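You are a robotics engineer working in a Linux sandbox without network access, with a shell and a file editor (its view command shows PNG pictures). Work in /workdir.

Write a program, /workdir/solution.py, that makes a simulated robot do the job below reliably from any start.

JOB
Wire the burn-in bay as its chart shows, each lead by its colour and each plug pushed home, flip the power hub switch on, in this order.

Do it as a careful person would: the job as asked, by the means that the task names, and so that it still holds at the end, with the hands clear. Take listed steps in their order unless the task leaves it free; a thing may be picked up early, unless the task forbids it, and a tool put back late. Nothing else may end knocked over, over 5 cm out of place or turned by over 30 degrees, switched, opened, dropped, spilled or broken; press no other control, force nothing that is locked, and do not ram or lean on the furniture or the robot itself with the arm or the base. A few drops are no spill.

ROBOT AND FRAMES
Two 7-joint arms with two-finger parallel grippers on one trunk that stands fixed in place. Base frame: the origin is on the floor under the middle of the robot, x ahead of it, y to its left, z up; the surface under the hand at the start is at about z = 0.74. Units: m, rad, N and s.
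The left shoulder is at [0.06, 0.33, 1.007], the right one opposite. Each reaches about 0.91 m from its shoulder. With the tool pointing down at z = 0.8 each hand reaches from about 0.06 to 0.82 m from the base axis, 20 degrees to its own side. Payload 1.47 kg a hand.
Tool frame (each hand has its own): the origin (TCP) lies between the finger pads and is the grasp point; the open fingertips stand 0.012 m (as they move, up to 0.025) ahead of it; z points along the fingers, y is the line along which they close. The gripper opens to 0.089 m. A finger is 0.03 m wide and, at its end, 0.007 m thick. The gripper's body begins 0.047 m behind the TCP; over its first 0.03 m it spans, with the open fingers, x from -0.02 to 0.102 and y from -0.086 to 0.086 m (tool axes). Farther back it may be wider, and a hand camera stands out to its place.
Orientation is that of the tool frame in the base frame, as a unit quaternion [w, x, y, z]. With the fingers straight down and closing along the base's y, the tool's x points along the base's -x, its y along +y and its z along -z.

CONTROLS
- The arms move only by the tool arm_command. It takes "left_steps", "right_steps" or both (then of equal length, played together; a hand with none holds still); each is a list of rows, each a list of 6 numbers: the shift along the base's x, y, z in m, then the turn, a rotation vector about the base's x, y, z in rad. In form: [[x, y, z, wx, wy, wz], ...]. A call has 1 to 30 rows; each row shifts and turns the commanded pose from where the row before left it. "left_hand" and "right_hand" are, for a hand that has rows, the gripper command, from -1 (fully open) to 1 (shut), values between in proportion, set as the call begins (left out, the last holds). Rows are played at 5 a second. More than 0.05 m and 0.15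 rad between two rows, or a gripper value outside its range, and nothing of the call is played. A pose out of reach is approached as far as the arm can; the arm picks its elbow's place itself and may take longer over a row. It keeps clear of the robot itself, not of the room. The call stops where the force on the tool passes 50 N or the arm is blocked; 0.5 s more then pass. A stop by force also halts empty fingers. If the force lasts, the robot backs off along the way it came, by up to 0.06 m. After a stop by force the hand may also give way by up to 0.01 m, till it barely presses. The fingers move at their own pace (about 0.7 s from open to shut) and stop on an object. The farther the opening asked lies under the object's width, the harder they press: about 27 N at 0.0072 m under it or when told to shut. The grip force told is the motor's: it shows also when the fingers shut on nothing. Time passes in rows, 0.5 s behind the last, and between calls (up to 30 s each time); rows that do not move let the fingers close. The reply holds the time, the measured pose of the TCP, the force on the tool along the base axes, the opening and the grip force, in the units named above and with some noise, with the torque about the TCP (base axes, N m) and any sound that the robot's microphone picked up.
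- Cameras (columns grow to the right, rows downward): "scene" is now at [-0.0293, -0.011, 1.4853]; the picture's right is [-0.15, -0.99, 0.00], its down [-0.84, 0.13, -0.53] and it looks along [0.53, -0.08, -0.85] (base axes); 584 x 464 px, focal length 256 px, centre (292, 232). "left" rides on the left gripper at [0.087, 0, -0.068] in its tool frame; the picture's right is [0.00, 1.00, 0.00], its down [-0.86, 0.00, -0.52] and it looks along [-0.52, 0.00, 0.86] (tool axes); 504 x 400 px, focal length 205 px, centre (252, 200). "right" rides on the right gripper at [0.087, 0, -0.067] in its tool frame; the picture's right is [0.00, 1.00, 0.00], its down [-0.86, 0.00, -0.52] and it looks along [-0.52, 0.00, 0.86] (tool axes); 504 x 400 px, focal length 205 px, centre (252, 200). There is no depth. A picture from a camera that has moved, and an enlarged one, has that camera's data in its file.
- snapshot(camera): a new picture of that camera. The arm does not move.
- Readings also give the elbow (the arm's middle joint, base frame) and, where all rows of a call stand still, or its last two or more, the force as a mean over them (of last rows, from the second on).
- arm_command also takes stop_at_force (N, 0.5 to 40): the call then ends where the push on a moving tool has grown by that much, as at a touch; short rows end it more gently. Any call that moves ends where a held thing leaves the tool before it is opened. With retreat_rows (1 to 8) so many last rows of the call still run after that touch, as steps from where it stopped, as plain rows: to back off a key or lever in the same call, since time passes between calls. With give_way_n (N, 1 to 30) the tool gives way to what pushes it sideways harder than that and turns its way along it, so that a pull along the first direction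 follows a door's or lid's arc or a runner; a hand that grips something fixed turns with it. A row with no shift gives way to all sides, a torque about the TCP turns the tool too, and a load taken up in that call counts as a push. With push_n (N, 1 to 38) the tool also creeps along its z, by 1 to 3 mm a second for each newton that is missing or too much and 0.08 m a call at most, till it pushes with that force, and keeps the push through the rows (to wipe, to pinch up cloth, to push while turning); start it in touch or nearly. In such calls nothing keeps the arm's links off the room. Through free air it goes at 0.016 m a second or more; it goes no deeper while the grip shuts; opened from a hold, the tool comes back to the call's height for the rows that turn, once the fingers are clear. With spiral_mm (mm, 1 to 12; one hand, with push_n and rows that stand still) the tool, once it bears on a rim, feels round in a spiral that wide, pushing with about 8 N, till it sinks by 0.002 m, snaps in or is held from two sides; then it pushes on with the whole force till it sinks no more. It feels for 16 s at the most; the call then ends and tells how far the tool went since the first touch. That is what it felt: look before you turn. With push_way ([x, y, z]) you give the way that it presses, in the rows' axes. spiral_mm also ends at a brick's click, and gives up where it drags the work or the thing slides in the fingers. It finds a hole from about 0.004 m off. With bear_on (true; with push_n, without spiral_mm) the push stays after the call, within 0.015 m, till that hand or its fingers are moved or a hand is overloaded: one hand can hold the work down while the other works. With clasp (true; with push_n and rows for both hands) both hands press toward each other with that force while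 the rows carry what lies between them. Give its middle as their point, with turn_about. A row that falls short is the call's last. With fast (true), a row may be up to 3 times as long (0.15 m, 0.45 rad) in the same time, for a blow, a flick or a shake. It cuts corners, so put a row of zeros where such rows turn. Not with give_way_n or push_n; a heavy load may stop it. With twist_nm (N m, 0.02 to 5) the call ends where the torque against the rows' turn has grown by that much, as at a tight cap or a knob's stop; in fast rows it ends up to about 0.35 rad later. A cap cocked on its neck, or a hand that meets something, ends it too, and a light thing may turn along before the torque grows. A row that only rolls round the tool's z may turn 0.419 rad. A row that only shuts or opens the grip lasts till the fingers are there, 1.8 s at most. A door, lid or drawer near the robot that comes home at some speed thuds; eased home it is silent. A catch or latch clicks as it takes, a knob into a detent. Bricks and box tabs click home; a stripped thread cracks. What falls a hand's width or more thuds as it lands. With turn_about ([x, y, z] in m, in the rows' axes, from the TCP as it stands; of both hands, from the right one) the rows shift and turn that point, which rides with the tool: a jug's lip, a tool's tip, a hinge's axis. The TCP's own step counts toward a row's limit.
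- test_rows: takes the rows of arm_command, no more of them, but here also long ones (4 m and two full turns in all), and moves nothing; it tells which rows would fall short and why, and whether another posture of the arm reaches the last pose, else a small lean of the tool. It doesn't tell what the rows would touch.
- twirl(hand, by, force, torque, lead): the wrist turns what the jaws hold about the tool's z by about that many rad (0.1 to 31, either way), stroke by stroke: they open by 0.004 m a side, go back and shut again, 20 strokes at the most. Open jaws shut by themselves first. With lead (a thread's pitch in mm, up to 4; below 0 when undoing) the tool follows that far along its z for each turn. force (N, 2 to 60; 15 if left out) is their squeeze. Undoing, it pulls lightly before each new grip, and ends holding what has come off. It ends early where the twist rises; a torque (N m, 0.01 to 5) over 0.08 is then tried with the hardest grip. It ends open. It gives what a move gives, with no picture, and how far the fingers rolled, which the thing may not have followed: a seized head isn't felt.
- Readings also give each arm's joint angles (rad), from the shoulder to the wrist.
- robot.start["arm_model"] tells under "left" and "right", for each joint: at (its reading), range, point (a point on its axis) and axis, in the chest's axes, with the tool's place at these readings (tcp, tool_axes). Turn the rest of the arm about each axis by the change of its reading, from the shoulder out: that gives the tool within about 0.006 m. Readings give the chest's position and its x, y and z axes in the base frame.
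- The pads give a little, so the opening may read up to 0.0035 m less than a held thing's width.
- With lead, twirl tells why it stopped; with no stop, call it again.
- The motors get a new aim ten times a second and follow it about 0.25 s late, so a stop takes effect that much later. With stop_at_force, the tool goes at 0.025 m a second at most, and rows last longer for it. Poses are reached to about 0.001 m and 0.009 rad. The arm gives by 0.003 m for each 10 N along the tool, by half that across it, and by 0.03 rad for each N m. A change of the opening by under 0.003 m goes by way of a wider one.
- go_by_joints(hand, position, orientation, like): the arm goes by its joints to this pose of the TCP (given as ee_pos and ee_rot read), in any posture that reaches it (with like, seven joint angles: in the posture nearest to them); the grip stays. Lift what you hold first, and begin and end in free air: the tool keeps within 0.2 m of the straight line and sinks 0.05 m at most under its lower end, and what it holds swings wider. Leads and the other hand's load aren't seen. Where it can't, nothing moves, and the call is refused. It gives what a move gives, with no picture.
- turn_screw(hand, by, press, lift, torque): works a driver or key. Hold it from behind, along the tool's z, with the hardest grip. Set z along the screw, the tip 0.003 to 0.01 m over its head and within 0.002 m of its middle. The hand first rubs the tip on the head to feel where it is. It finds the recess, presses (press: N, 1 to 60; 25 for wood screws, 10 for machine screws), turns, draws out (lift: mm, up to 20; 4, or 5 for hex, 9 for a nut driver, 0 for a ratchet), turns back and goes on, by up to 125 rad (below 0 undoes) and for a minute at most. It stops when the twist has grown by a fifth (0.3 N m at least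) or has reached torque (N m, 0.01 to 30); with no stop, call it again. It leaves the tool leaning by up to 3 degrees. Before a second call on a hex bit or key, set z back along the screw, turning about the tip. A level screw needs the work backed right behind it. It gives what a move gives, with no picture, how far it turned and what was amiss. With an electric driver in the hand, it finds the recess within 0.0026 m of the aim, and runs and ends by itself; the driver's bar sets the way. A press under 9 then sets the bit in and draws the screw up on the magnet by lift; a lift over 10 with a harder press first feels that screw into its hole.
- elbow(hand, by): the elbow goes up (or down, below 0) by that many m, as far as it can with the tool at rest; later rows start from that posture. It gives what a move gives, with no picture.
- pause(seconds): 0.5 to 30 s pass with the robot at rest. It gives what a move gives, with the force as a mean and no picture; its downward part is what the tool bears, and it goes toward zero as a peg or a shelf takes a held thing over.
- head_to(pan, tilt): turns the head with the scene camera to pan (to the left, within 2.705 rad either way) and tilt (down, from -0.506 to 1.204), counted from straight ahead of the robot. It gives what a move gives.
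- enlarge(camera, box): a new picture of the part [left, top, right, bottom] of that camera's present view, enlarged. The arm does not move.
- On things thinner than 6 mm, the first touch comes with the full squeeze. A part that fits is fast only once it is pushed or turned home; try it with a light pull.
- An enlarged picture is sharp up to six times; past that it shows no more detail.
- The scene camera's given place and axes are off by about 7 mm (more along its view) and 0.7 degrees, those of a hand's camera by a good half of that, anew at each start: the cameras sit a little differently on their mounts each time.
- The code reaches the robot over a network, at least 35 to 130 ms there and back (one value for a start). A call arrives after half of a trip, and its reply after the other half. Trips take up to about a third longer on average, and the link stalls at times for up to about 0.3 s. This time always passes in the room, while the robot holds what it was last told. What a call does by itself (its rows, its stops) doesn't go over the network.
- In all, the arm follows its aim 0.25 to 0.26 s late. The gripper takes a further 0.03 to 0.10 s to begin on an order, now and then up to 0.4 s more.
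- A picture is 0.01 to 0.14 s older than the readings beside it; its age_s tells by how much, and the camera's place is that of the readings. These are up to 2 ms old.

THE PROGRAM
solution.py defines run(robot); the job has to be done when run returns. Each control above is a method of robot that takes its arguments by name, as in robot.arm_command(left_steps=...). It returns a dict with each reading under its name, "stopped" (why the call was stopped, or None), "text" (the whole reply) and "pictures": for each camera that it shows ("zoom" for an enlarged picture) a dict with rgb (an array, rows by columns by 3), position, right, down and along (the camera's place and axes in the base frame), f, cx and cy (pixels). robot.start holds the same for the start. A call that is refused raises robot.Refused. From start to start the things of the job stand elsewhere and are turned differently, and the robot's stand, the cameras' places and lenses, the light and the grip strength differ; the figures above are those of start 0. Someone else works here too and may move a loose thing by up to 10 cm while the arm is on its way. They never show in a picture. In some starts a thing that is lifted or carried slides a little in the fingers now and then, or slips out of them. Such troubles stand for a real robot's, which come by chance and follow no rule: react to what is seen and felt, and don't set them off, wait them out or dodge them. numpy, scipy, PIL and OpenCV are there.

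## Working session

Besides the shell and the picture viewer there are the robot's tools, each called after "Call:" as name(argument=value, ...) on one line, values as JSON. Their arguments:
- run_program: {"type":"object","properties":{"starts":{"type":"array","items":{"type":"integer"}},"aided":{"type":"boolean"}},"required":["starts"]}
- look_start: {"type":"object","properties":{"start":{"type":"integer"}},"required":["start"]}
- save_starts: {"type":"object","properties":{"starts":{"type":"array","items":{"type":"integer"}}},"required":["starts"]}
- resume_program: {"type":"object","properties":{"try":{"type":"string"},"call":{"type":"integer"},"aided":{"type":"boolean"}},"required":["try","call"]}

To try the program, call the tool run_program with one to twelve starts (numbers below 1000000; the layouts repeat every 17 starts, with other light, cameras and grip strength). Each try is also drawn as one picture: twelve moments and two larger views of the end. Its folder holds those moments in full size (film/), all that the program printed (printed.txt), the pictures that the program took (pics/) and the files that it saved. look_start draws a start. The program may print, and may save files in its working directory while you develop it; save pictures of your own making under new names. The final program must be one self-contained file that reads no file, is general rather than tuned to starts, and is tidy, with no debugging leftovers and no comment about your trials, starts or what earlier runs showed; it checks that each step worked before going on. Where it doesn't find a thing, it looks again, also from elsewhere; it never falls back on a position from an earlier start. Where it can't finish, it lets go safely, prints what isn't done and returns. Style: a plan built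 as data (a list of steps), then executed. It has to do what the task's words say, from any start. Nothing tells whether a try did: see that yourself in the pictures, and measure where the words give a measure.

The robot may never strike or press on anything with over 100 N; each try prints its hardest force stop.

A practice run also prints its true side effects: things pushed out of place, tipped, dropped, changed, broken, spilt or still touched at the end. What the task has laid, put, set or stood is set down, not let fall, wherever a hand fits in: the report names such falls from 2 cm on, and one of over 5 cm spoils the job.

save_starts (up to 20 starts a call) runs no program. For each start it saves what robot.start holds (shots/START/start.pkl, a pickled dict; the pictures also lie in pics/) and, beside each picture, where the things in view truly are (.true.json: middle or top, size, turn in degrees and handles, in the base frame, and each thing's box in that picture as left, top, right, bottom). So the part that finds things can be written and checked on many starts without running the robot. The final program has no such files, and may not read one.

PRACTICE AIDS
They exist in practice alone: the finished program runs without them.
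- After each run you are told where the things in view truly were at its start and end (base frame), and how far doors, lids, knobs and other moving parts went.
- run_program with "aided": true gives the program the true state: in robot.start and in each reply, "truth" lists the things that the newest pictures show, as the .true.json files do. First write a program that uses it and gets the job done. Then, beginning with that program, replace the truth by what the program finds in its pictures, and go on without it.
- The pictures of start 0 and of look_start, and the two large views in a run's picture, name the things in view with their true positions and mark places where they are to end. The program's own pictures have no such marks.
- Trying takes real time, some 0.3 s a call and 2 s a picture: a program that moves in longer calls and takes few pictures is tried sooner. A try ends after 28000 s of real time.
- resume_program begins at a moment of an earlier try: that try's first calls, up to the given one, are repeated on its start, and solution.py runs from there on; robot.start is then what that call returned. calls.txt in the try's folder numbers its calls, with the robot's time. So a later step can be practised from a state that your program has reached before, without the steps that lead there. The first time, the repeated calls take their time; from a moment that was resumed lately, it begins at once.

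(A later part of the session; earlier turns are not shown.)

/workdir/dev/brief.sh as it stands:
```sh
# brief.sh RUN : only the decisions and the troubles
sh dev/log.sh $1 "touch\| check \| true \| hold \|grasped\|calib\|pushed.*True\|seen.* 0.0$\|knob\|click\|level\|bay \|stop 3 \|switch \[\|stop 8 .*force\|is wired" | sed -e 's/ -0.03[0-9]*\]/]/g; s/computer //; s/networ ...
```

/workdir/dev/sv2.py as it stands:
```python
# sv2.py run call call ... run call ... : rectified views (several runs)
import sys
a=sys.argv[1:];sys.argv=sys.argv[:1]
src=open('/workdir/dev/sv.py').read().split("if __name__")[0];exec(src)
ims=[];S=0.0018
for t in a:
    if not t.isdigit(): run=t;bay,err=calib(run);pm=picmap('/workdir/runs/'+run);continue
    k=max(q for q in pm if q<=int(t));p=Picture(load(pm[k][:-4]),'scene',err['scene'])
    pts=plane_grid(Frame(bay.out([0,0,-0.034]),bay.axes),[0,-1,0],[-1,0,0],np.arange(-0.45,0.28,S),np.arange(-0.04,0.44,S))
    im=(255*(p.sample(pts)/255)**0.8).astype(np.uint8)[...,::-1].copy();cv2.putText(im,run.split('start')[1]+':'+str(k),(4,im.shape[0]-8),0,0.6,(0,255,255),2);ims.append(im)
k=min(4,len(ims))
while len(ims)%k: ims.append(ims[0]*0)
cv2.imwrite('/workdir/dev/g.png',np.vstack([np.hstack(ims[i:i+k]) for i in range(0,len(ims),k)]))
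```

```bash
cd /workdir && for s in 12 80 131 148; do grep "grasped" runs/034_start$s/trace.txt | awk '{printf "%s ",$4}'; echo; done; for s in 29 46; do echo == $s; grep "purple [0-9]\|grasped\|stretch \| tow \|pushed\|stop 5\|pop\|PRINT" runs/034_start$s/trace.txt | grep -v "lies on its side" | cut -c1-90 | head -34; done; python dev/sv2.py 034_start12 75 98 034_start148 75 98 034_start29 75 98 125 160 034_start46 75 98 125 160
```

```text
0.0159 0.0158 0.0161 
0.0158 0.0159 0.016 
0.016 0.0159 0.0161 
0.0161 0.016 0.016 
== 29
[52 78s] purple 3 [-0.098  0.177 -0.033] -119.9432 drive dock USB left 0
[59 87s] grasped 0.0161 [ 19.603  -0.    -22.727]
[68 120s] pushed [ 2.088 -0.369  2.501] True
[78 131s] purple 5 [-0.132  0.197 -0.033] -119.9432 black computer USB left 0
[85 140s] grasped 0.0162 [ 18.697   0.    -22.782]
[85 140s] stretch [-0.234  0.227  0.   ]
[92 164s] PRINT purple lead: PROBE stretched
[100 180s] purple 4 [-0.072  0.301 -0.033] -29.9432 black computer USB left 0
[107 190s] grasped 0.0159 [ 17.804   0.    -22.6  ]
[116 224s] pushed [-8.321  1.979  3.954] False
[120 251s] pushed [-5.225 -1.416  9.052] False
[132 276s] PRINT purple lead: the plug did not snap in
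[133 277s] purple 4 [-0.074  0.299 -0.033] -74.9432 black computer USB left 1
[133 277s] tow 0.07 True [-0.103  0.367 -0.036] -45.3774 left [-0.14   0.35  -0.036] -45.3
[136 280s] PRINT purple lead: the cable is not where it was
[139 283s] purple 4 [-0.074  0.299 -0.033] -74.9432 black computer USB left 2
[150 298s] grasped 0.0162 [ 17.923   0.    -22.845]
[159 328s] pushed [ -8.148 -10.577   3.541] False
[163 356s] pushed [-7.731  7.928  6.896] False
[175 379s] PRINT purple lead: the plug did not snap in
[176 381s] purple 4 [-0.075  0.297 -0.033] -79.9432 black computer USB left 3
[176 382s] tow 0.122 True [-0.116  0.351 -0.036] -47.9379 left [-0.16   0.35  -0.036] -47.
[185 405s] stop 5.0 stopped in row 4 (left hand): the force on the tool changed by as much
[194 428s] purple 6 [-0.084  0.259 -0.033] 0.0568 black computer USB left 0
[204 439s] grasped 0.0113 [ 18.064   0.    -30.583]
[204 439s] stretch [-0.234  0.227  0.   ]
[219 478s] purple 3 [-0.09   0.337 -0.033] 35.0568 black computer USB left 0
[229 494s] grasped 0.0093 [ 17.94    0.    -28.898]
[229 494s] stretch [-0.234  0.227  0.   ]
[244 533s] purple 4 [-0.089  0.336 -0.033] 35.0568 black computer USB left 1
[244 533s] tow 0.07 True [-0.153  0.307 -0.036] -21.2949 left [-0.18   0.26  -0.036] -43.7
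[263 573s] purple 4 [-0.113  0.233 -0.033] -24.9432 black computer USB left 0
[270 584s] grasped 0.0183 [ 18.537  -0.    -25.064]
[270 584s] PRINT purple lead: the fingers do not hold the plug alone
== 46
[49 75s] purple 3 [-0.099  0.176 -0.033] -120.0723 drive dock USB left 0
[56 85s] grasped 0.0162 [ 18.657   0.    -22.941]
[65 122s] pushed [ 1.732 -0.892  2.475] True
[75 136s] purple 4 [-0.146  0.216 -0.033] -100.0723 black computer USB left 0
[82 147s] grasped 0.0091 [ 18.569  -0.    -24.458]
[82 147s] stretch [-0.234  0.227  0.   ]
[89 170s] PRINT purple lead: PROBE stretched
[97 186s] purple 3 [-0.103  0.303 -0.033] -35.0723 black computer USB left 0
[104 195s] grasped 0.0094 [ 18.677   0.    -22.5  ]
[104 195s] stretch [-0.234  0.227  0.   ]
[119 233s] purple 1 [-0.139  0.302 -0.033] -55.0723 black computer USB left 0
[126 241s] grasped 0.0092 [ 18.235   0.    -22.304]
[126 241s] stretch [-0.234  0.227  0.   ]
[141 281s] purple 3 [-0.128  0.302 -0.033] -45.0723 black computer USB left 1
[141 281s] tow 0.054 True [-0.164  0.347 -0.036] -75.1573 left [-0.12   0.32  -0.036] -75.
[160 323s] purple 4 [-0.112  0.272 -0.033] -50.0723 black computer USB left 0
[167 333s] grasped 0.009 [ 18.037   0.    -23.292]
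[167 333s] stretch [-0.234  0.227  0.   ]
[182 374s] purple 2 [-0.119  0.306 -0.033] -40.0723 black computer USB left 1
[182 374s] tow 0.174 False [-0.129  0.345 -0.036] -26.8154 left [-0.16   0.38  -0.036] -26
[201 406s] purple 1 [-0.181  0.323 -0.033] -80.0723 black computer USB left 0
[208 416s] grasped 0.0087 [ 18.325  -0.    -21.815]
[208 416s] stretch [-0.234  0.227  0.   ]
[223 457s] purple 2 [-0.126  0.306 -0.033] -45.0723 black computer USB left 3
[223 457s] tow 0.194 False [-0.112  0.342 -0.036] -2.4697 left [-0.16   0.38  -0.036] -2.4
[242 487s] purple 1 [-0.204  0.314 -0.033] -65.0723 black computer USB left 0
[249 497s] grasped 0.0093 [ 18.499   0.    -22.541]
[249 497s] stretch [-0.234  0.227  0.   ]
[264 535s] purple 1 [-0.099  0.323 -0.033] 29.9277 black computer USB left 0
[271 543s] grasped 0.0176 [ 18.558   0.    -23.655]
[280 582s] pushed [-10.722  -6.105  -0.055] False
[284 612s] pushed [-10.78   -0.705   5.866] False
[296 636s] PRINT purple lead: the plug did not snap in
[297 637s] purple 1 [-0.096  0.315 -0.033] 24.9277 black computer USB left 2
```

View /workdir/dev/g.png

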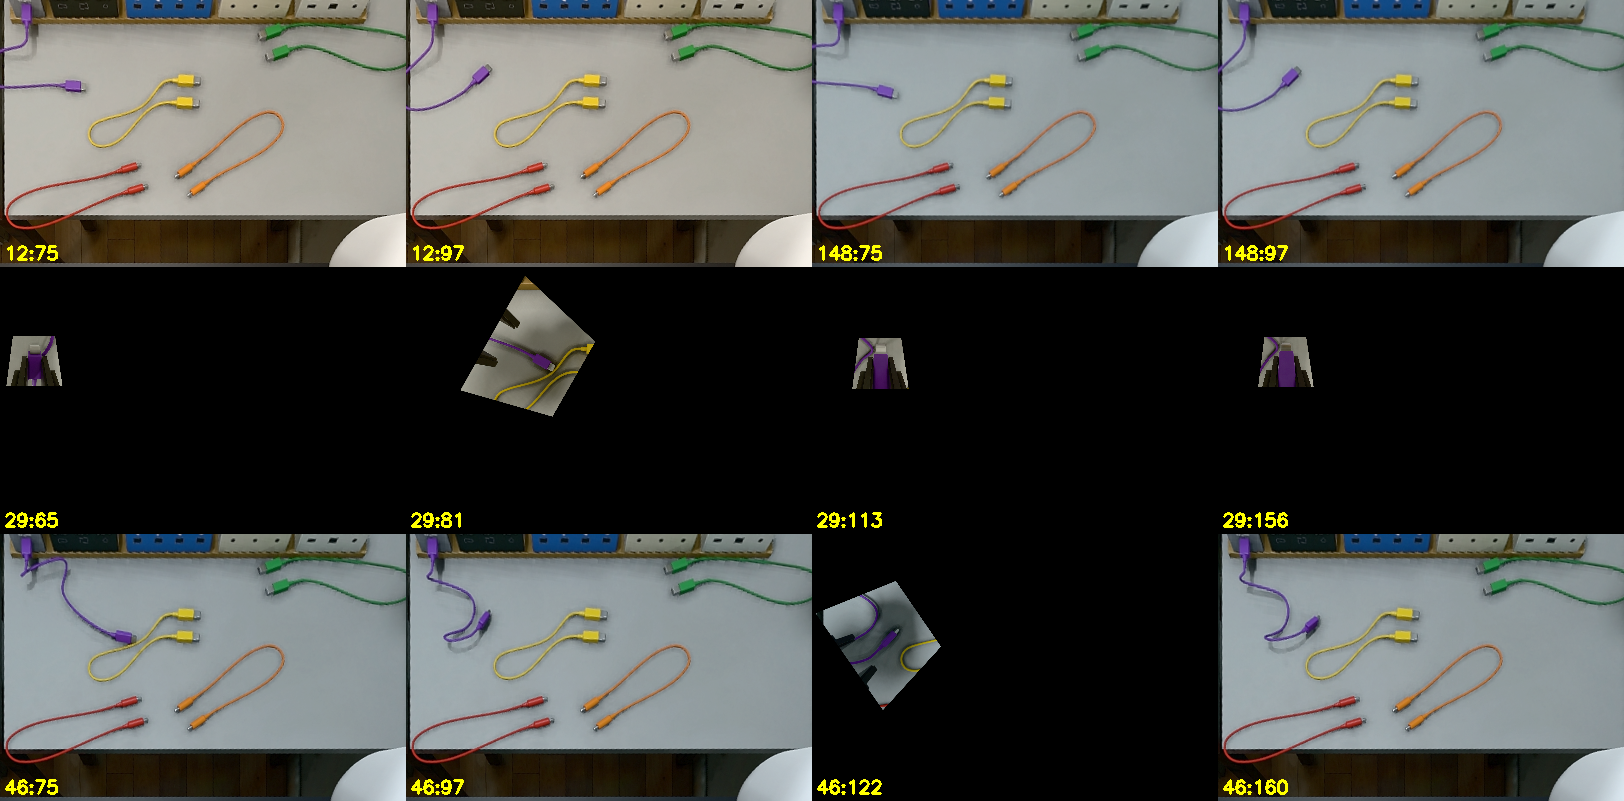

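```bash
cd /workdir; wc -l dev/src/*.py; cat dev/build.sh dev/final.sh dev/brief2.sh; cat dev/debug.py
```

```text
  436 dev/src/a_base.py
  190 dev/src/b_bay.py
  275 dev/src/c_see.py
  763 dev/src/d_job.py
 1664 total
cd /workdir && cat dev/src/*.py dev/debug.py > solution.py && python -m py_compile solution.py
# the solution without traces and without the debug module
cd /workdir && cat dev/src/*.py | grep -v '^ *trace(' > solution.py && python -m py_compile solution.py
# brief2.sh RUN : only the steps that did not go straight through
sh dev/brief.sh $1 | grep -v "spare\|pinch 0.00[23]\| home \[\|stop 16 " | awk '{ if ($2 ~ /^(purple|yellow|green|red|orange)$/ && $3 ~ /^[0-9]+$/) { held=$0 } else { if (held!="") print held; held=""; print "   " $0 } }' | cut -c1-130


import time as _time, builtins as _b
np.set_printoptions(precision=3, suppress=True, linewidth=200)
_T0=_time.time();_N=[0,0.0];_F=open('trace.txt','w')
def trace(*a):
    _b.print(f"[{_N[0]} {_time.time()-_T0:.0f}s]",*[round(float(x),4) if isinstance(x,(float,np.floating)) else x for x in a],file=_F,flush=True)
def print(*a):
    trace('PRINT',*a)
    if 'lead:' not in a[0]: _b.print(*a)
_call=Rig.call
def _c(self,control,**k):
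    r=_call(self,control,**k);_N[0]+=1
    if r.get('stopped') and 'stop_at_force' not in k:
        if 'it sank' not in r['stopped']: trace('STOPPED',control,r['stopped'])
    elif r.get('stopped') and k['stop_at_force'] not in (6,): trace('stop',k['stop_at_force'],r['stopped'][:90])
    for l in r.get('text','').splitlines():
        if ('heard' in l and 'snap' not in l) or 'leant' in l or 'short' in l: trace('TEXT',l[:200])
    if 'right_elbow' in r and r['right_elbow'][1]<-0.345 and _N[0]>2: trace('ELBOW',control,np.array(r['right_elbow']),np.array(r['right_ee_pos']))
    if 'truth' in r and control in('enlarge',) and k['camera']!='scene':
        a=self.arms[k['camera']]
        for o in r['truth']:
            if o['name'].endswith('plug') and np.linalg.norm((np.array(o['centre'])-a.hand.origin)[:2])<0.02:
                tip={'p':.009,'y':.013,'g':.013}.get(o['name'][0],.01);y=np.radians(o['yaw']+90)
                sh=np.array(o['centre'])+heading(y)*(0.038-tip)/2
                trace('  true',o['name'],sh,round(np.degrees(wrap(y))),o['tilt'],'in hand',a.hand.into(sh)*1000)
    return r
Rig.call=_c
_fb=Job.feel_bench
def _f(self):
    _fb(self)
    trace('bay',np.r_[self.bay.origin,self.bay.yaw]*1000)
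    for k,v in self.rig.errors.items(): trace('calib',k,v*1000)
PLAN=[s._replace(action=_f) if s.action is _fb else s for s in PLAN]
```

```bash
cd /workdir; cat dev/src/d_job.py | head -420
```

```text
# --------------------------------------------------------------------------------- the job

HEAD_POSES = ((-0.15, 0.95), (0.25, 0.9), (-0.5, 0.9), (0.0, 0.65), (0.7, 0.8), (-0.9, 0.8))
# Views of the sockets for a hand camera: the hand's yaw and forward tilt, the view's heading.
CALIBRATION_VIEWS = ((2.5, 0.2, -0.45), (1.2, 0.45, -0.2), (-1.2, 0.45, 0.2), (-2.5, 0.2, 0.45))
CALIBRATION_SPOT = {"left": 0.2, "right": 0.03}

# Heights over the bench: of the TCP, and of the fingertips as they close.
TRAVEL_HEIGHT, LOOK_HEIGHT, CARRY_HEIGHT, GRIP_HEIGHT = 0.19, 0.12, 0.070, FINGER_REACH + 0.0015
AT_PLUG, AT_CABLE, OVER_CABLE = 0.0015, 0.0005, CABLE + 0.0003
# Near the devices the hand may lean away from them by these angles.
PLUG_LEANS, CABLE_LEANS = np.radians([0, 5, 10]), np.radians([0, 5])
STAND_OFF = 0.11  # a carried plug is turned and lined up this far from the sockets
SNAG_FORCE = 5.0  # less than it takes to pull a seated plug out
GAP_PLAY = 0.0017  # how far the fingers' gap may read off the size of what they hold
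TRIES = 16

# How far a plug may be from where it is expected: in x, y, z, yaw and pitch.
SPREADS = {"on the bench": (0.004, 0.004, 0.0005, 0.15, 0.01),
           "in the fingers": (0.002, 0.0005, 0.002, 0.01, 0.1),
           "in a socket": (0.004, 0.002, 0.0002, 0.15, 0.02)}

LIFTING_LENGTH = 0.15  # a plug on a longer piece of cable is dragged, not lifted

# A hold on a cable: the length and the points from the plug to there, its frame, the arm, and
# whether the plug is to be lifted by it.
Pinch = namedtuple("Pinch", "length points frame arm lifted")


def shifted(frame, forward, left=0.0):
    return frame @ Frame([forward, left, 0], np.eye(3))


@lru_cache(maxsize=None)
def gripper_points(opening):
    """Points on the outside of the fingers and under the gripper's body, in the hand's frame."""
    heights, outward, half_width = FINGER_OUTLINE.T
    fingers = [(share * np.interp(z, heights, half_width),
                side * (opening / 2 + np.interp(z, heights, outward)), z)
               for z in np.linspace(heights[0], heights[-1], 46) for share in (-1, 0, 1) for side in (-1, 1)]
    return np.r_[fingers, box_corners(np.linspace(-0.03, 0.102, 11), np.linspace(-0.07, 0.07, 11), [0.047])]


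def dragged(points, goal):
    """Where the first link of a chain of points ends up when its last point is drawn to a goal."""
    links, chain = np.linalg.norm(np.diff(points, axis=0), axis=1), points.copy()
    for chain[-1] in np.linspace(points[-1], goal, 8):
        for index in reversed(range(len(links))):
            link = chain[index] - chain[index + 1]
            chain[index] = chain[index + 1] + link * min(1.0, links[index] / (np.linalg.norm(link) + 1e-9))
    return facing(chain[0], chain[0] - chain[1])


class Job:
    """What is known of the bay, and the steps that wire it."""

    def __init__(self, robot):
        self.rig = Rig(robot)
        self.arms = list(self.rig.arms.values())
        self.bay, self.bench, self.sightings, self.wiring = None, (BENCH_GUESS, 0.01), [], {}
        self.head_pose, self.seated = HEAD_POSES[0], {}
        self.setbacks, self.remedies = [], Counter()  # where the present lead gave trouble; what was tried

    @property
    def level(self):
        return self.bay.origin[2] - SOCKET_HEIGHT

    def over(self, place, height):
        return np.array([place[0], place[1], self.level + height])

    def home(self, socket):
        """The frame of a plug that is home in a socket."""
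        return self.bay @ Frame(socket_place(socket), np.eye(3))

    def on_bench(self, place):
        x, y, _ = self.bay.into(place)
        return x > BENCH_X[0] and BENCH_Y[0] < y < BENCH_Y[1]

    def clear_hands(self):
        for arm in self.arms:
            if self.bay:
                arm.rise(self.level + TRAVEL_HEIGHT)
            arm.park()

    def aim_head(self, pose):
        self.rig.call("head_to", pan=pose[0], tilt=pose[1])
        return self.rig.snapshot("scene")

    def hover(self, arm, place, yaw, opening):
        """Brings the upright hand to rest over a place."""
        for other in self.arms:
            if other is not arm:
                other.park()
        arm.rise(self.level + TRAVEL_HEIGHT)
        if not (arm.travel(self.over(place, TRAVEL_HEIGHT), [yaw, 0, 0], [self.over(place, GRIP_HEIGHT)])
                and arm.move(self.over(place, LOOK_HEIGHT), gap=opening, rest=3)):
            raise Trouble("the hand did not get there")

    def survey(self):
        self.clear_hands()
        corners = self.bay.out(box_corners((0.0, -0.38), (0.47, -0.32), [-SOCKET_HEIGHT]))
        return BenchMap(self.rig.close_up("scene", corners), self.bay, self.seated)

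    def look_down(self, arm, frame, xs, ys):
        picture = self.rig.close_up(arm.side, frame.out(box_corners(xs, ys, [0])))
        return BenchMap(picture, self.bay, self.seated)

    # ------------------------------------------------------------------ finding one's way

    def sight(self, picture, bay, depth_range):
        """Adds the sockets that a picture shows to the calibration. False if too few fit."""
        depths = np.arange(-depth_range, depth_range + 0.001, 0.006)
        found = find_sockets(picture, match_socket_row(picture, bay, depths, 0.03, 0.04)[1], 0.003)
        if len(found) < (9 if picture.camera == "scene" else 4):
            return False
        bay, errors, misses = adjust(self.sightings + [(picture, found)], bay, self.rig.errors, self.bench)
        if max(misses) > 0.0012:
            return False
        self.sightings.append((picture, found))
        self.bay, self.rig.errors = bay, errors
        return True

    def find_bay(self):
        self.clear_hands()
        for pose in HEAD_POSES:
            for guess in bay_guesses(self.aim_head(pose)):
                row = self.rig.close_up("scene", guess.out([[0, 0.44, 0], [0, -0.22, 0]]))
                if self.sight(row, guess, 0.0):
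                    self.head_pose = pose
                    return
        raise Trouble("no row of sockets is in sight")

    def read_wiring(self):
        poses = [self.head_pose] + list(HEAD_POSES)
        for pose in poses:
            view = self.aim_head(pose)
            for pixels in blobs(picture_blue(view), 60):
                middle = view.on_level(pixels.mean(0), self.level + 0.18)
                if self.bay.into(middle)[0] > 0.05:
                    around = middle + self.bay.axes[:, 1] * [[0.25], [-0.27]]
                    self.wiring = dict(read_chart(self.rig.close_up("scene", around)) or ())
                    if self.wiring:
                        self.aim_head(self.head_pose)
                        return
        raise Trouble("the chart cannot be read")

    def calibrate(self, side):
        """Finds how a hand's camera sits, from views of the sockets with the hand turned."""
        arm, good = self.rig.arms[side], set()
        arm.move(gap=0.0)
        for (along, distance), view in product(((0.0, 0.23), (-0.06, 0.26), (0.05, 0.21)), CALIBRATION_VIEWS):
            yaw, tilt, look = view
            target = self.bay.out([0, CALIBRATION_SPOT[side] + along, 0])
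            ahead = (self.bay.yaw + arm.bearing(target)) / 2
            axes = turn(ahead, -tilt) @ turn(yaw)
            place = target - turn(ahead + look, 0.85)[:, 0] * distance - axes @ self.rig.mounts[side].origin
            place[2] = max(place[2], self.level + 0.15)
            if view not in good and arm.travel(place, angles_of(axes)) and arm.move(rest=3):
                picture = self.rig.close_up(side, target + self.bay.axes[:, 1] * [[0.15], [-0.15]])
                if self.sight(picture, self.bay, 0.012 if good else 0.036):
                    good.add(view)
        self.clear_hands()
        if len(good) < 3:
            raise Trouble(f"the {side} camera does not see the sockets")

    def feel_bench(self):
        """Touches a bare spot of the bench, which fixes its height and that of the sockets."""
        arm, bench = self.rig.arms["left"], self.survey()
        spots = [shifted(self.bay, x, y)
                 for x in (-0.12, -0.18, -0.24, -0.3) for y in np.arange(0.1, 0.42, 0.03)]
        spots.sort(key=lambda spot: bench.area(bench.any, spot, (-0.04, 0.04), (-0.03, 0.03)))
        for spot in spots[:6]:
            if arm.reaches(spot.origin, spot.yaw):
                self.hover(arm, spot.origin, spot.yaw, 0.012)
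                arm.move(self.over(spot.origin, FINGER_REACH + 0.016))
                touched = not arm.shift([0, 0, -0.022], step=0.001, stop_at_force=3)
                level = arm.hand.origin[2] - FINGER_REACH
                trace("level", touched, level, self.level, arm.read("wrist_force"))
                arm.rise(self.level + LOOK_HEIGHT)
                if touched and abs(level - self.level) < 0.003:
                    self.bench = (level, 0.0001)
                    self.bay, self.rig.errors, _ = adjust(self.sightings, self.bay, self.rig.errors,
                                                          self.bench)
                    return
        raise Trouble("the bench is not where the cameras see it")

    # ---------------------------------------------------------------------- choosing a plug

    def fits(self, hand, opening):
        """Whether the hand keeps clear of everything fixed."""
        x, y, z = self.bay.into(hand.out(gripper_points(opening))).T
        solids = [*DEVICES, BOARD, KNOB, SIDE_WALL, *map(seated_solid, self.seated)]
        return not any(np.any((x > xs[0] - 0.002) & (x < xs[1] + 0.002) & (y > ys[0] - 0.002)
                              & (y < ys[1] + 0.002) & (z < zs[1] + 0.001)) for xs, ys, zs in solids)

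    def stance(self, grip, opening, height=AT_PLUG, leans=PLUG_LEANS):
        """The most upright frame of the hand that has its fingertips at a grip; None if none fits."""
        for lean in leans:
            axes = turn(grip.yaw, 0, -np.copysign(lean, np.sin(grip.yaw - self.bay.yaw)))
            tips = self.over(grip.origin, max(height, (opening / 2 + FINGER_THICKNESS) * np.sin(lean)))
            hand = Frame(tips + FINGER_REACH * axes[:, 2], axes)
            if self.fits(hand, opening):
                return hand
        return None

    def can_fetch(self, arm, plug, socket, opening):
        grip = shifted(plug, -GRIP_BACK)
        return (self.on_bench(grip.origin) and arm.reaches(grip.origin, grip.yaw)
                and self.stance(grip, opening) is not None
                and arm.reaches(shifted(self.home(socket), -GRIP_BACK).origin, self.bay.yaw))

    def setbacks_at(self, place):
        return sum(np.linalg.norm((place - other)[:2]) < 0.015 for other in self.setbacks)

    def overhanging(self, bench, colour):
        """For a cable that runs from its socket off the bench: its plug, as if it lay straight on."""
        for socket in self.anchors(colour):
            points = bench.trace(colour, self.home(socket))
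            if len(points) > 10 and not self.on_bench(points[-1] + 0.5 * (points[-1] - points[-6])):
                hidden = self.cable_length(colour) - TRACE_STEP * len(points) + BOOT + BODY
                edge = facing(points[-1], points[-1] - points[-6])
                yield PLUG_SCORE + 0.1, shifted(edge, max(hidden, 0.05))

    def find_plugs(self, colour, shape):
        """Surveys the bench with the head camera, else with a hand camera from several places."""
        bench = self.survey()
        posts = [(arm, self.bay.out([x, y, 0])) for x in (-0.16, -0.3)
                 for arm, ys in zip(self.arms, ((0.36, 0.18), (0.0, -0.16))) for y in ys]
        while True:
            plugs = [(score, plug) for score, plug in (*bench.plugs(colour, shape),
                                                       *self.overhanging(bench, colour))
                     if self.setbacks_at(plug.origin) < 6]
            if plugs or not posts:
                return bench, sorted(plugs, key=lambda found: -found[0])
            arm, place = posts.pop(0)
            self.clear_hands()
            if arm.travel(self.over(place, TRAVEL_HEIGHT), [arm.bearing(place) + 2.6 * arm.sign, 0, 0]):
                arm.move(gap=MAX_GAP, rest=3)
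                bench = BenchMap(self.rig.snapshot(arm.side), self.bay, self.seated)

    def forward_pull(self, plug, socket):
        """How far a plug goes its own way to a socket; that much, its twin is dragged along."""
        return plug.into(self.home(socket).origin)[0]

    def choose(self, bench, colour, plugs, sockets, shape):
        """The handiest of the likely plugs, the socket for it and the arm."""
        likeliest = [plug for _, plug in plugs[:len(sockets)]]
        wired = set(self.seated.values()) - {colour}
        pinned = [plug for plug in likeliest if bench.crossing(wired, colour, shape, plug, 0.12)]

        def cost(choice):
            (score, plug), socket, arm = choice
            twins = [other for other in likeliest if other is not plug]
            on_left = sum(plug.into(twin.origin)[1] for twin in twins) < 0
            crossed = on_left != (socket.along == max(s.along for s in sockets))
            grip = shifted(plug, -GRIP_BACK)
            return (3.0 * (not self.can_fetch(arm, plug, socket, shape.width + 0.006))
                    + 3.5 * (plug not in likeliest) - 5 * min(score, 1.1)
                    + 1.0 * (plug in pinned) + self.setbacks_at(plug.origin)
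                    + 0.4 * crossed + 12 * len(twins) * (self.forward_pull(plug, socket)
                                                         - min(self.forward_pull(plug, s) for s in sockets))
                    + bench.under_fingers(bench.any, grip, shape.width + 0.008, shape.width + 0.012) / 400
                    + np.linalg.norm(self.home(socket).origin - arm.shoulder))

        (_, plug), socket, arm = min(product(plugs, sockets, self.arms), key=cost)
        return plug, socket, arm

    def look_closely(self, arm, colour, shape, plug):
        """Measures a plug from over it, following it if it has been moved."""
        for _ in range(3):
            self.hover(arm, plug.out([-GRIP_BACK, 0, 0]), plug.yaw, shape.width + 0.012)
            bench = self.look_down(arm, plug, (-0.11, 0.05), (-0.06, 0.06))
            likely = [seen for score, seen in bench.plugs(colour, shape) if score > 0.95]
            for seen in sorted(likely, key=lambda seen: np.linalg.norm(seen.origin - plug.origin)):
                seen, filled = fit_plug(bench.picture, colour, shape, seen, SPREADS["on the bench"])
                if filled > 0.85:
                    break
            else:
                self.setbacks += [plug.origin] * 2
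                raise Trouble("no plug lies where one seemed to")
            change, plug = plug.inverse() @ seen, seen
            settled = np.linalg.norm(change.origin) < 0.02 and abs(change.yaw) < 0.5
            if settled or not arm.reaches(plug.origin, plug.yaw):
                break
        return bench, plug

    def plan_grip(self, bench, shape, plug):
        """The hand's frame and opening for taking a plug, with the least under the fingers; or None."""
        grip, options = shifted(plug, -GRIP_BACK), []
        for opening in shape.width + np.array([0.011, 0.006]):
            landed_on, squeezed = (bench.under_fingers(bench.any, grip, shape.width, gap)
                                   for gap in (opening, shape.width))
            hand = self.stance(grip, opening, OVER_CABLE if landed_on + squeezed > 10 else AT_PLUG)
            if hand and bench.under_fingers(bench.bulk, grip, shape.width, opening) < 30:
                lean = abs(angles_of(hand.axes)[2])
                options.append((landed_on - 1000 * opening + 100 * lean, hand, opening))
        return min(options, key=lambda option: option[0])[1:] if options else None

    # ---------------------------------------------------------------------- handling a plug

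    def land(self, arm, hand, opening):
        """Comes straight down to a frame of the hand, with the fingers open."""
        angles = angles_of(hand.axes)
        angles[0] = arm.angles[0] + wrap(angles[0] - arm.angles[0])
        arm.move(self.over(hand.origin, LOOK_HEIGHT - 0.03), angles, gap=opening, rest=1)
        arm.spare_wall([(hand.origin, angles)])
        if arm.move(hand.origin + [0, 0, 0.008], step=0.006, stop_at_force=6):
            arm.move(hand.origin, step=0.002, stop_at_force=5)
        on_cable = self.over(hand.origin, max(hand.origin[2] - self.level, FINGER_REACH + OVER_CABLE))
        short = arm.hand.origin[2] > on_cable[2] + 0.001
        if short and not arm.move(on_cable, step=0.001, rest=1, stop_at_force=5):
            raise Trouble("the fingers came down on something")

    def lift_off(self, arm):
        """Takes the open fingers up, and shakes off a cable that hangs on them."""
        for _ in range(3):
            start = arm.place
            if arm.rise(self.level + LOOK_HEIGHT, step=0.01, stop_at_force=SNAG_FORCE - 1):
                return
            arm.move(start, step=0.01, stop_at_force=SNAG_FORCE)
            arm.move(gap=arm.gap + 0.008, rest=3)

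    def put_down(self, arm):
        """Lowers what the fingers hold onto the bench, and opens them too wide for a cable to stick."""
        if not arm.parked and arm.read("finger_force") > 8:
            if arm.gap > 0.001 and arm.place[2] > self.level + GRIP_HEIGHT:
                arm.move(self.over(arm.place, GRIP_HEIGHT), step=0.004, stop_at_force=4)
            arm.move(gap=arm.gap + 0.008, rest=3)
            arm.shift([0, 0, 0.012], step=0.006, stop_at_force=SNAG_FORCE)
            widest = next((gap for gap in (0.05, 0.035, 0.025) if self.fits(arm.hand, gap)), None)
            arm.move(gap=widest, rest=4)
        self.lift_off(arm)

    def in_fingers(self, arm, colour, shape, guess):
        """Measures a plug that lies between the fingers; where it is hard to see, the guess stands."""
        if abs(arm.gap - shape.width) > GAP_PLAY:
            raise Trouble("the plug is lost or lies on its side")
        picture = self.rig.close_up(arm.side, guess.out(box_corners((-0.04, 0.02), (-0.02, 0.02), [0])))
        finger = box_corners((-FINGER_WIDTH / 2, FINGER_WIDTH / 2), (arm.gap / 2 - 0.0007, 0.03),
                             (-FINGER_REACH, 0.01))
        fingers = [arm.hand.out(finger * [1, side, 1]) for side in (-1, 1)]
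        seen, filled = fit_plug(picture, colour, shape, guess, SPREADS["in the fingers"], fingers)
        trace("hold", (guess.inverse() @ seen).origin * 1000, np.degrees(angles_of((guess.inverse() @ seen).axes)), filled)
        return seen if filled > 0.75 else guess

    def grasp(self, arm, shape, plug, hand, opening):
        """Closes the fingers on a plug; returns its frame in the hand."""
        self.land(arm, hand, opening)
        arm.move(gap=0.0, rest=4)
        if arm.gap > shape.width + GAP_PLAY and arm.place[2] < self.level + FINGER_REACH + CABLE:
            arm.move(gap=opening + 0.006, rest=2)
            arm.move(self.over(arm.place, FINGER_REACH + OVER_CABLE), rest=1)
            arm.move(gap=0.0, rest=4)
        held = Frame(arm.hand.into(plug.origin) * [1, 0, 1], np.eye(3))
        trace("grasped", arm.gap, held.origin * 1000)
        if not shape.height - GAP_PLAY < arm.gap < shape.width + GAP_PLAY:
            raise Trouble("the fingers do not hold the plug alone")
        return held

    def carry(self, arm, socket, height):
        """Takes the held plug low over the bench to a place in front of its socket; returns the way back."""
        lifted, square = self.over(arm.place, CARRY_HEIGHT), np.array([self.bay.yaw, 0, 0])
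        out = self.bay.out(np.minimum(self.bay.into(lifted), [-STAND_OFF, np.inf, np.inf]))
        ready, home = self.bay.out([[-STAND_OFF, socket.along, height], [-GRIP_BACK, socket.along, height]])
        route = [(lifted, arm.angles), (out, arm.angles), ((out + ready) / 2, (arm.angles + square) / 2),
                 (ready, square)]
        onward = [(home, square), (self.over(home, TRAVEL_HEIGHT), square)]
        if not arm.follow(route, onward, step=0.01, stop_at_force=SNAG_FORCE):
            raise Trouble("the plug was held back or lost on the way")
        arm.move(rest=2)
        return route[:0:-1]

    def stretch(self, arm, anchor, socket):
        """Takes the held plug so far from its seated twin that no bend of the cable is left standing."""
        side, length = np.sign(socket.along - anchor.along), 0.88 * self.cable_length(self.seated[anchor])
        angles = np.array([self.bay.yaw + 1.2 * side, 0, 0])
        self.remedies["stretch"] += 1
        for slant in side * np.radians([40, 25, 55, 70, 10, -25, -40, -55, -70]):
            goal = Frame(self.home(anchor).out([-BODY - BOOT, 0, 0] + length * heading(np.pi - slant)),
                         turn(*angles))
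            if self.on_bench(goal.origin) and arm.reaches(goal.origin, goal.yaw) and self.stance(goal, 0.02):
                trace("stretch", self.bay.into(goal.origin))
                route = [(self.over(arm.place, CARRY_HEIGHT), arm.angles),
                         (self.over(goal.origin, CARRY_HEIGHT), angles)]
                arm.follow(route, [], step=0.01, stop_at_force=SNAG_FORCE)
                return

    def bring_down(self, arm, route):
        """Takes what the fingers hold along a route, at whose end it is going to be put down."""
        place, angles = route[-1]
        onward = [(self.over(place, height), angles) for height in (GRIP_HEIGHT, TRAVEL_HEIGHT)]
        arm.follow(route, onward, step=0.01, stop_at_force=SNAG_FORCE)

    def snaps_in(self, arm, spiral):
        """Pushes the held plug toward the devices, feeling round for its socket."""
        arm.move(rest=4, push_n=18, push_way=floats(self.bay.axes[:, 0]), spiral_mm=spiral)
        return any("snap" in sound for sound in self.rig.sounds)

    def insert(self, arm, shape, held, socket):
        """Feels the held plug into its socket and pushes. Whether it snapped in."""
        way = self.bay.axes[:, 0]
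        for spiral, pitch in ((4, 0.0), (8, -angles_of(held.axes)[1])):
            self.rig.sounds.clear()
            angles = [self.bay.yaw, pitch, 0]
            home = self.bay.out([shape.tip, socket.along, 0]) - turn(*angles) @ held.out([shape.tip, 0, 0])
            if not arm.move(home - way * (shape.tip + 0.006), angles, step=0.01, rest=1, stop_at_force=8):
                arm.shift(-way * 0.003)
            arm.move(home + way * 0.005, step=0.002, stop_at_force=6)
            trace("touch", (arm.hand.origin - home) * 1000, arm.read("elbow"))
            snapped = self.snaps_in(arm, spiral)
            trace("pushed", (arm.hand.origin - home) * 1000, snapped)
            if not snapped and (home - arm.hand.origin) @ way < shape.tip / 2:
                arm.move(gap=shape.width + 0.004, rest=3)
                arm.move(gap=0.0, rest=4)
                snapped = self.snaps_in(arm, 2)
                trace("again", (arm.hand.origin - home) * 1000, snapped)
            if snapped:
                return True
```

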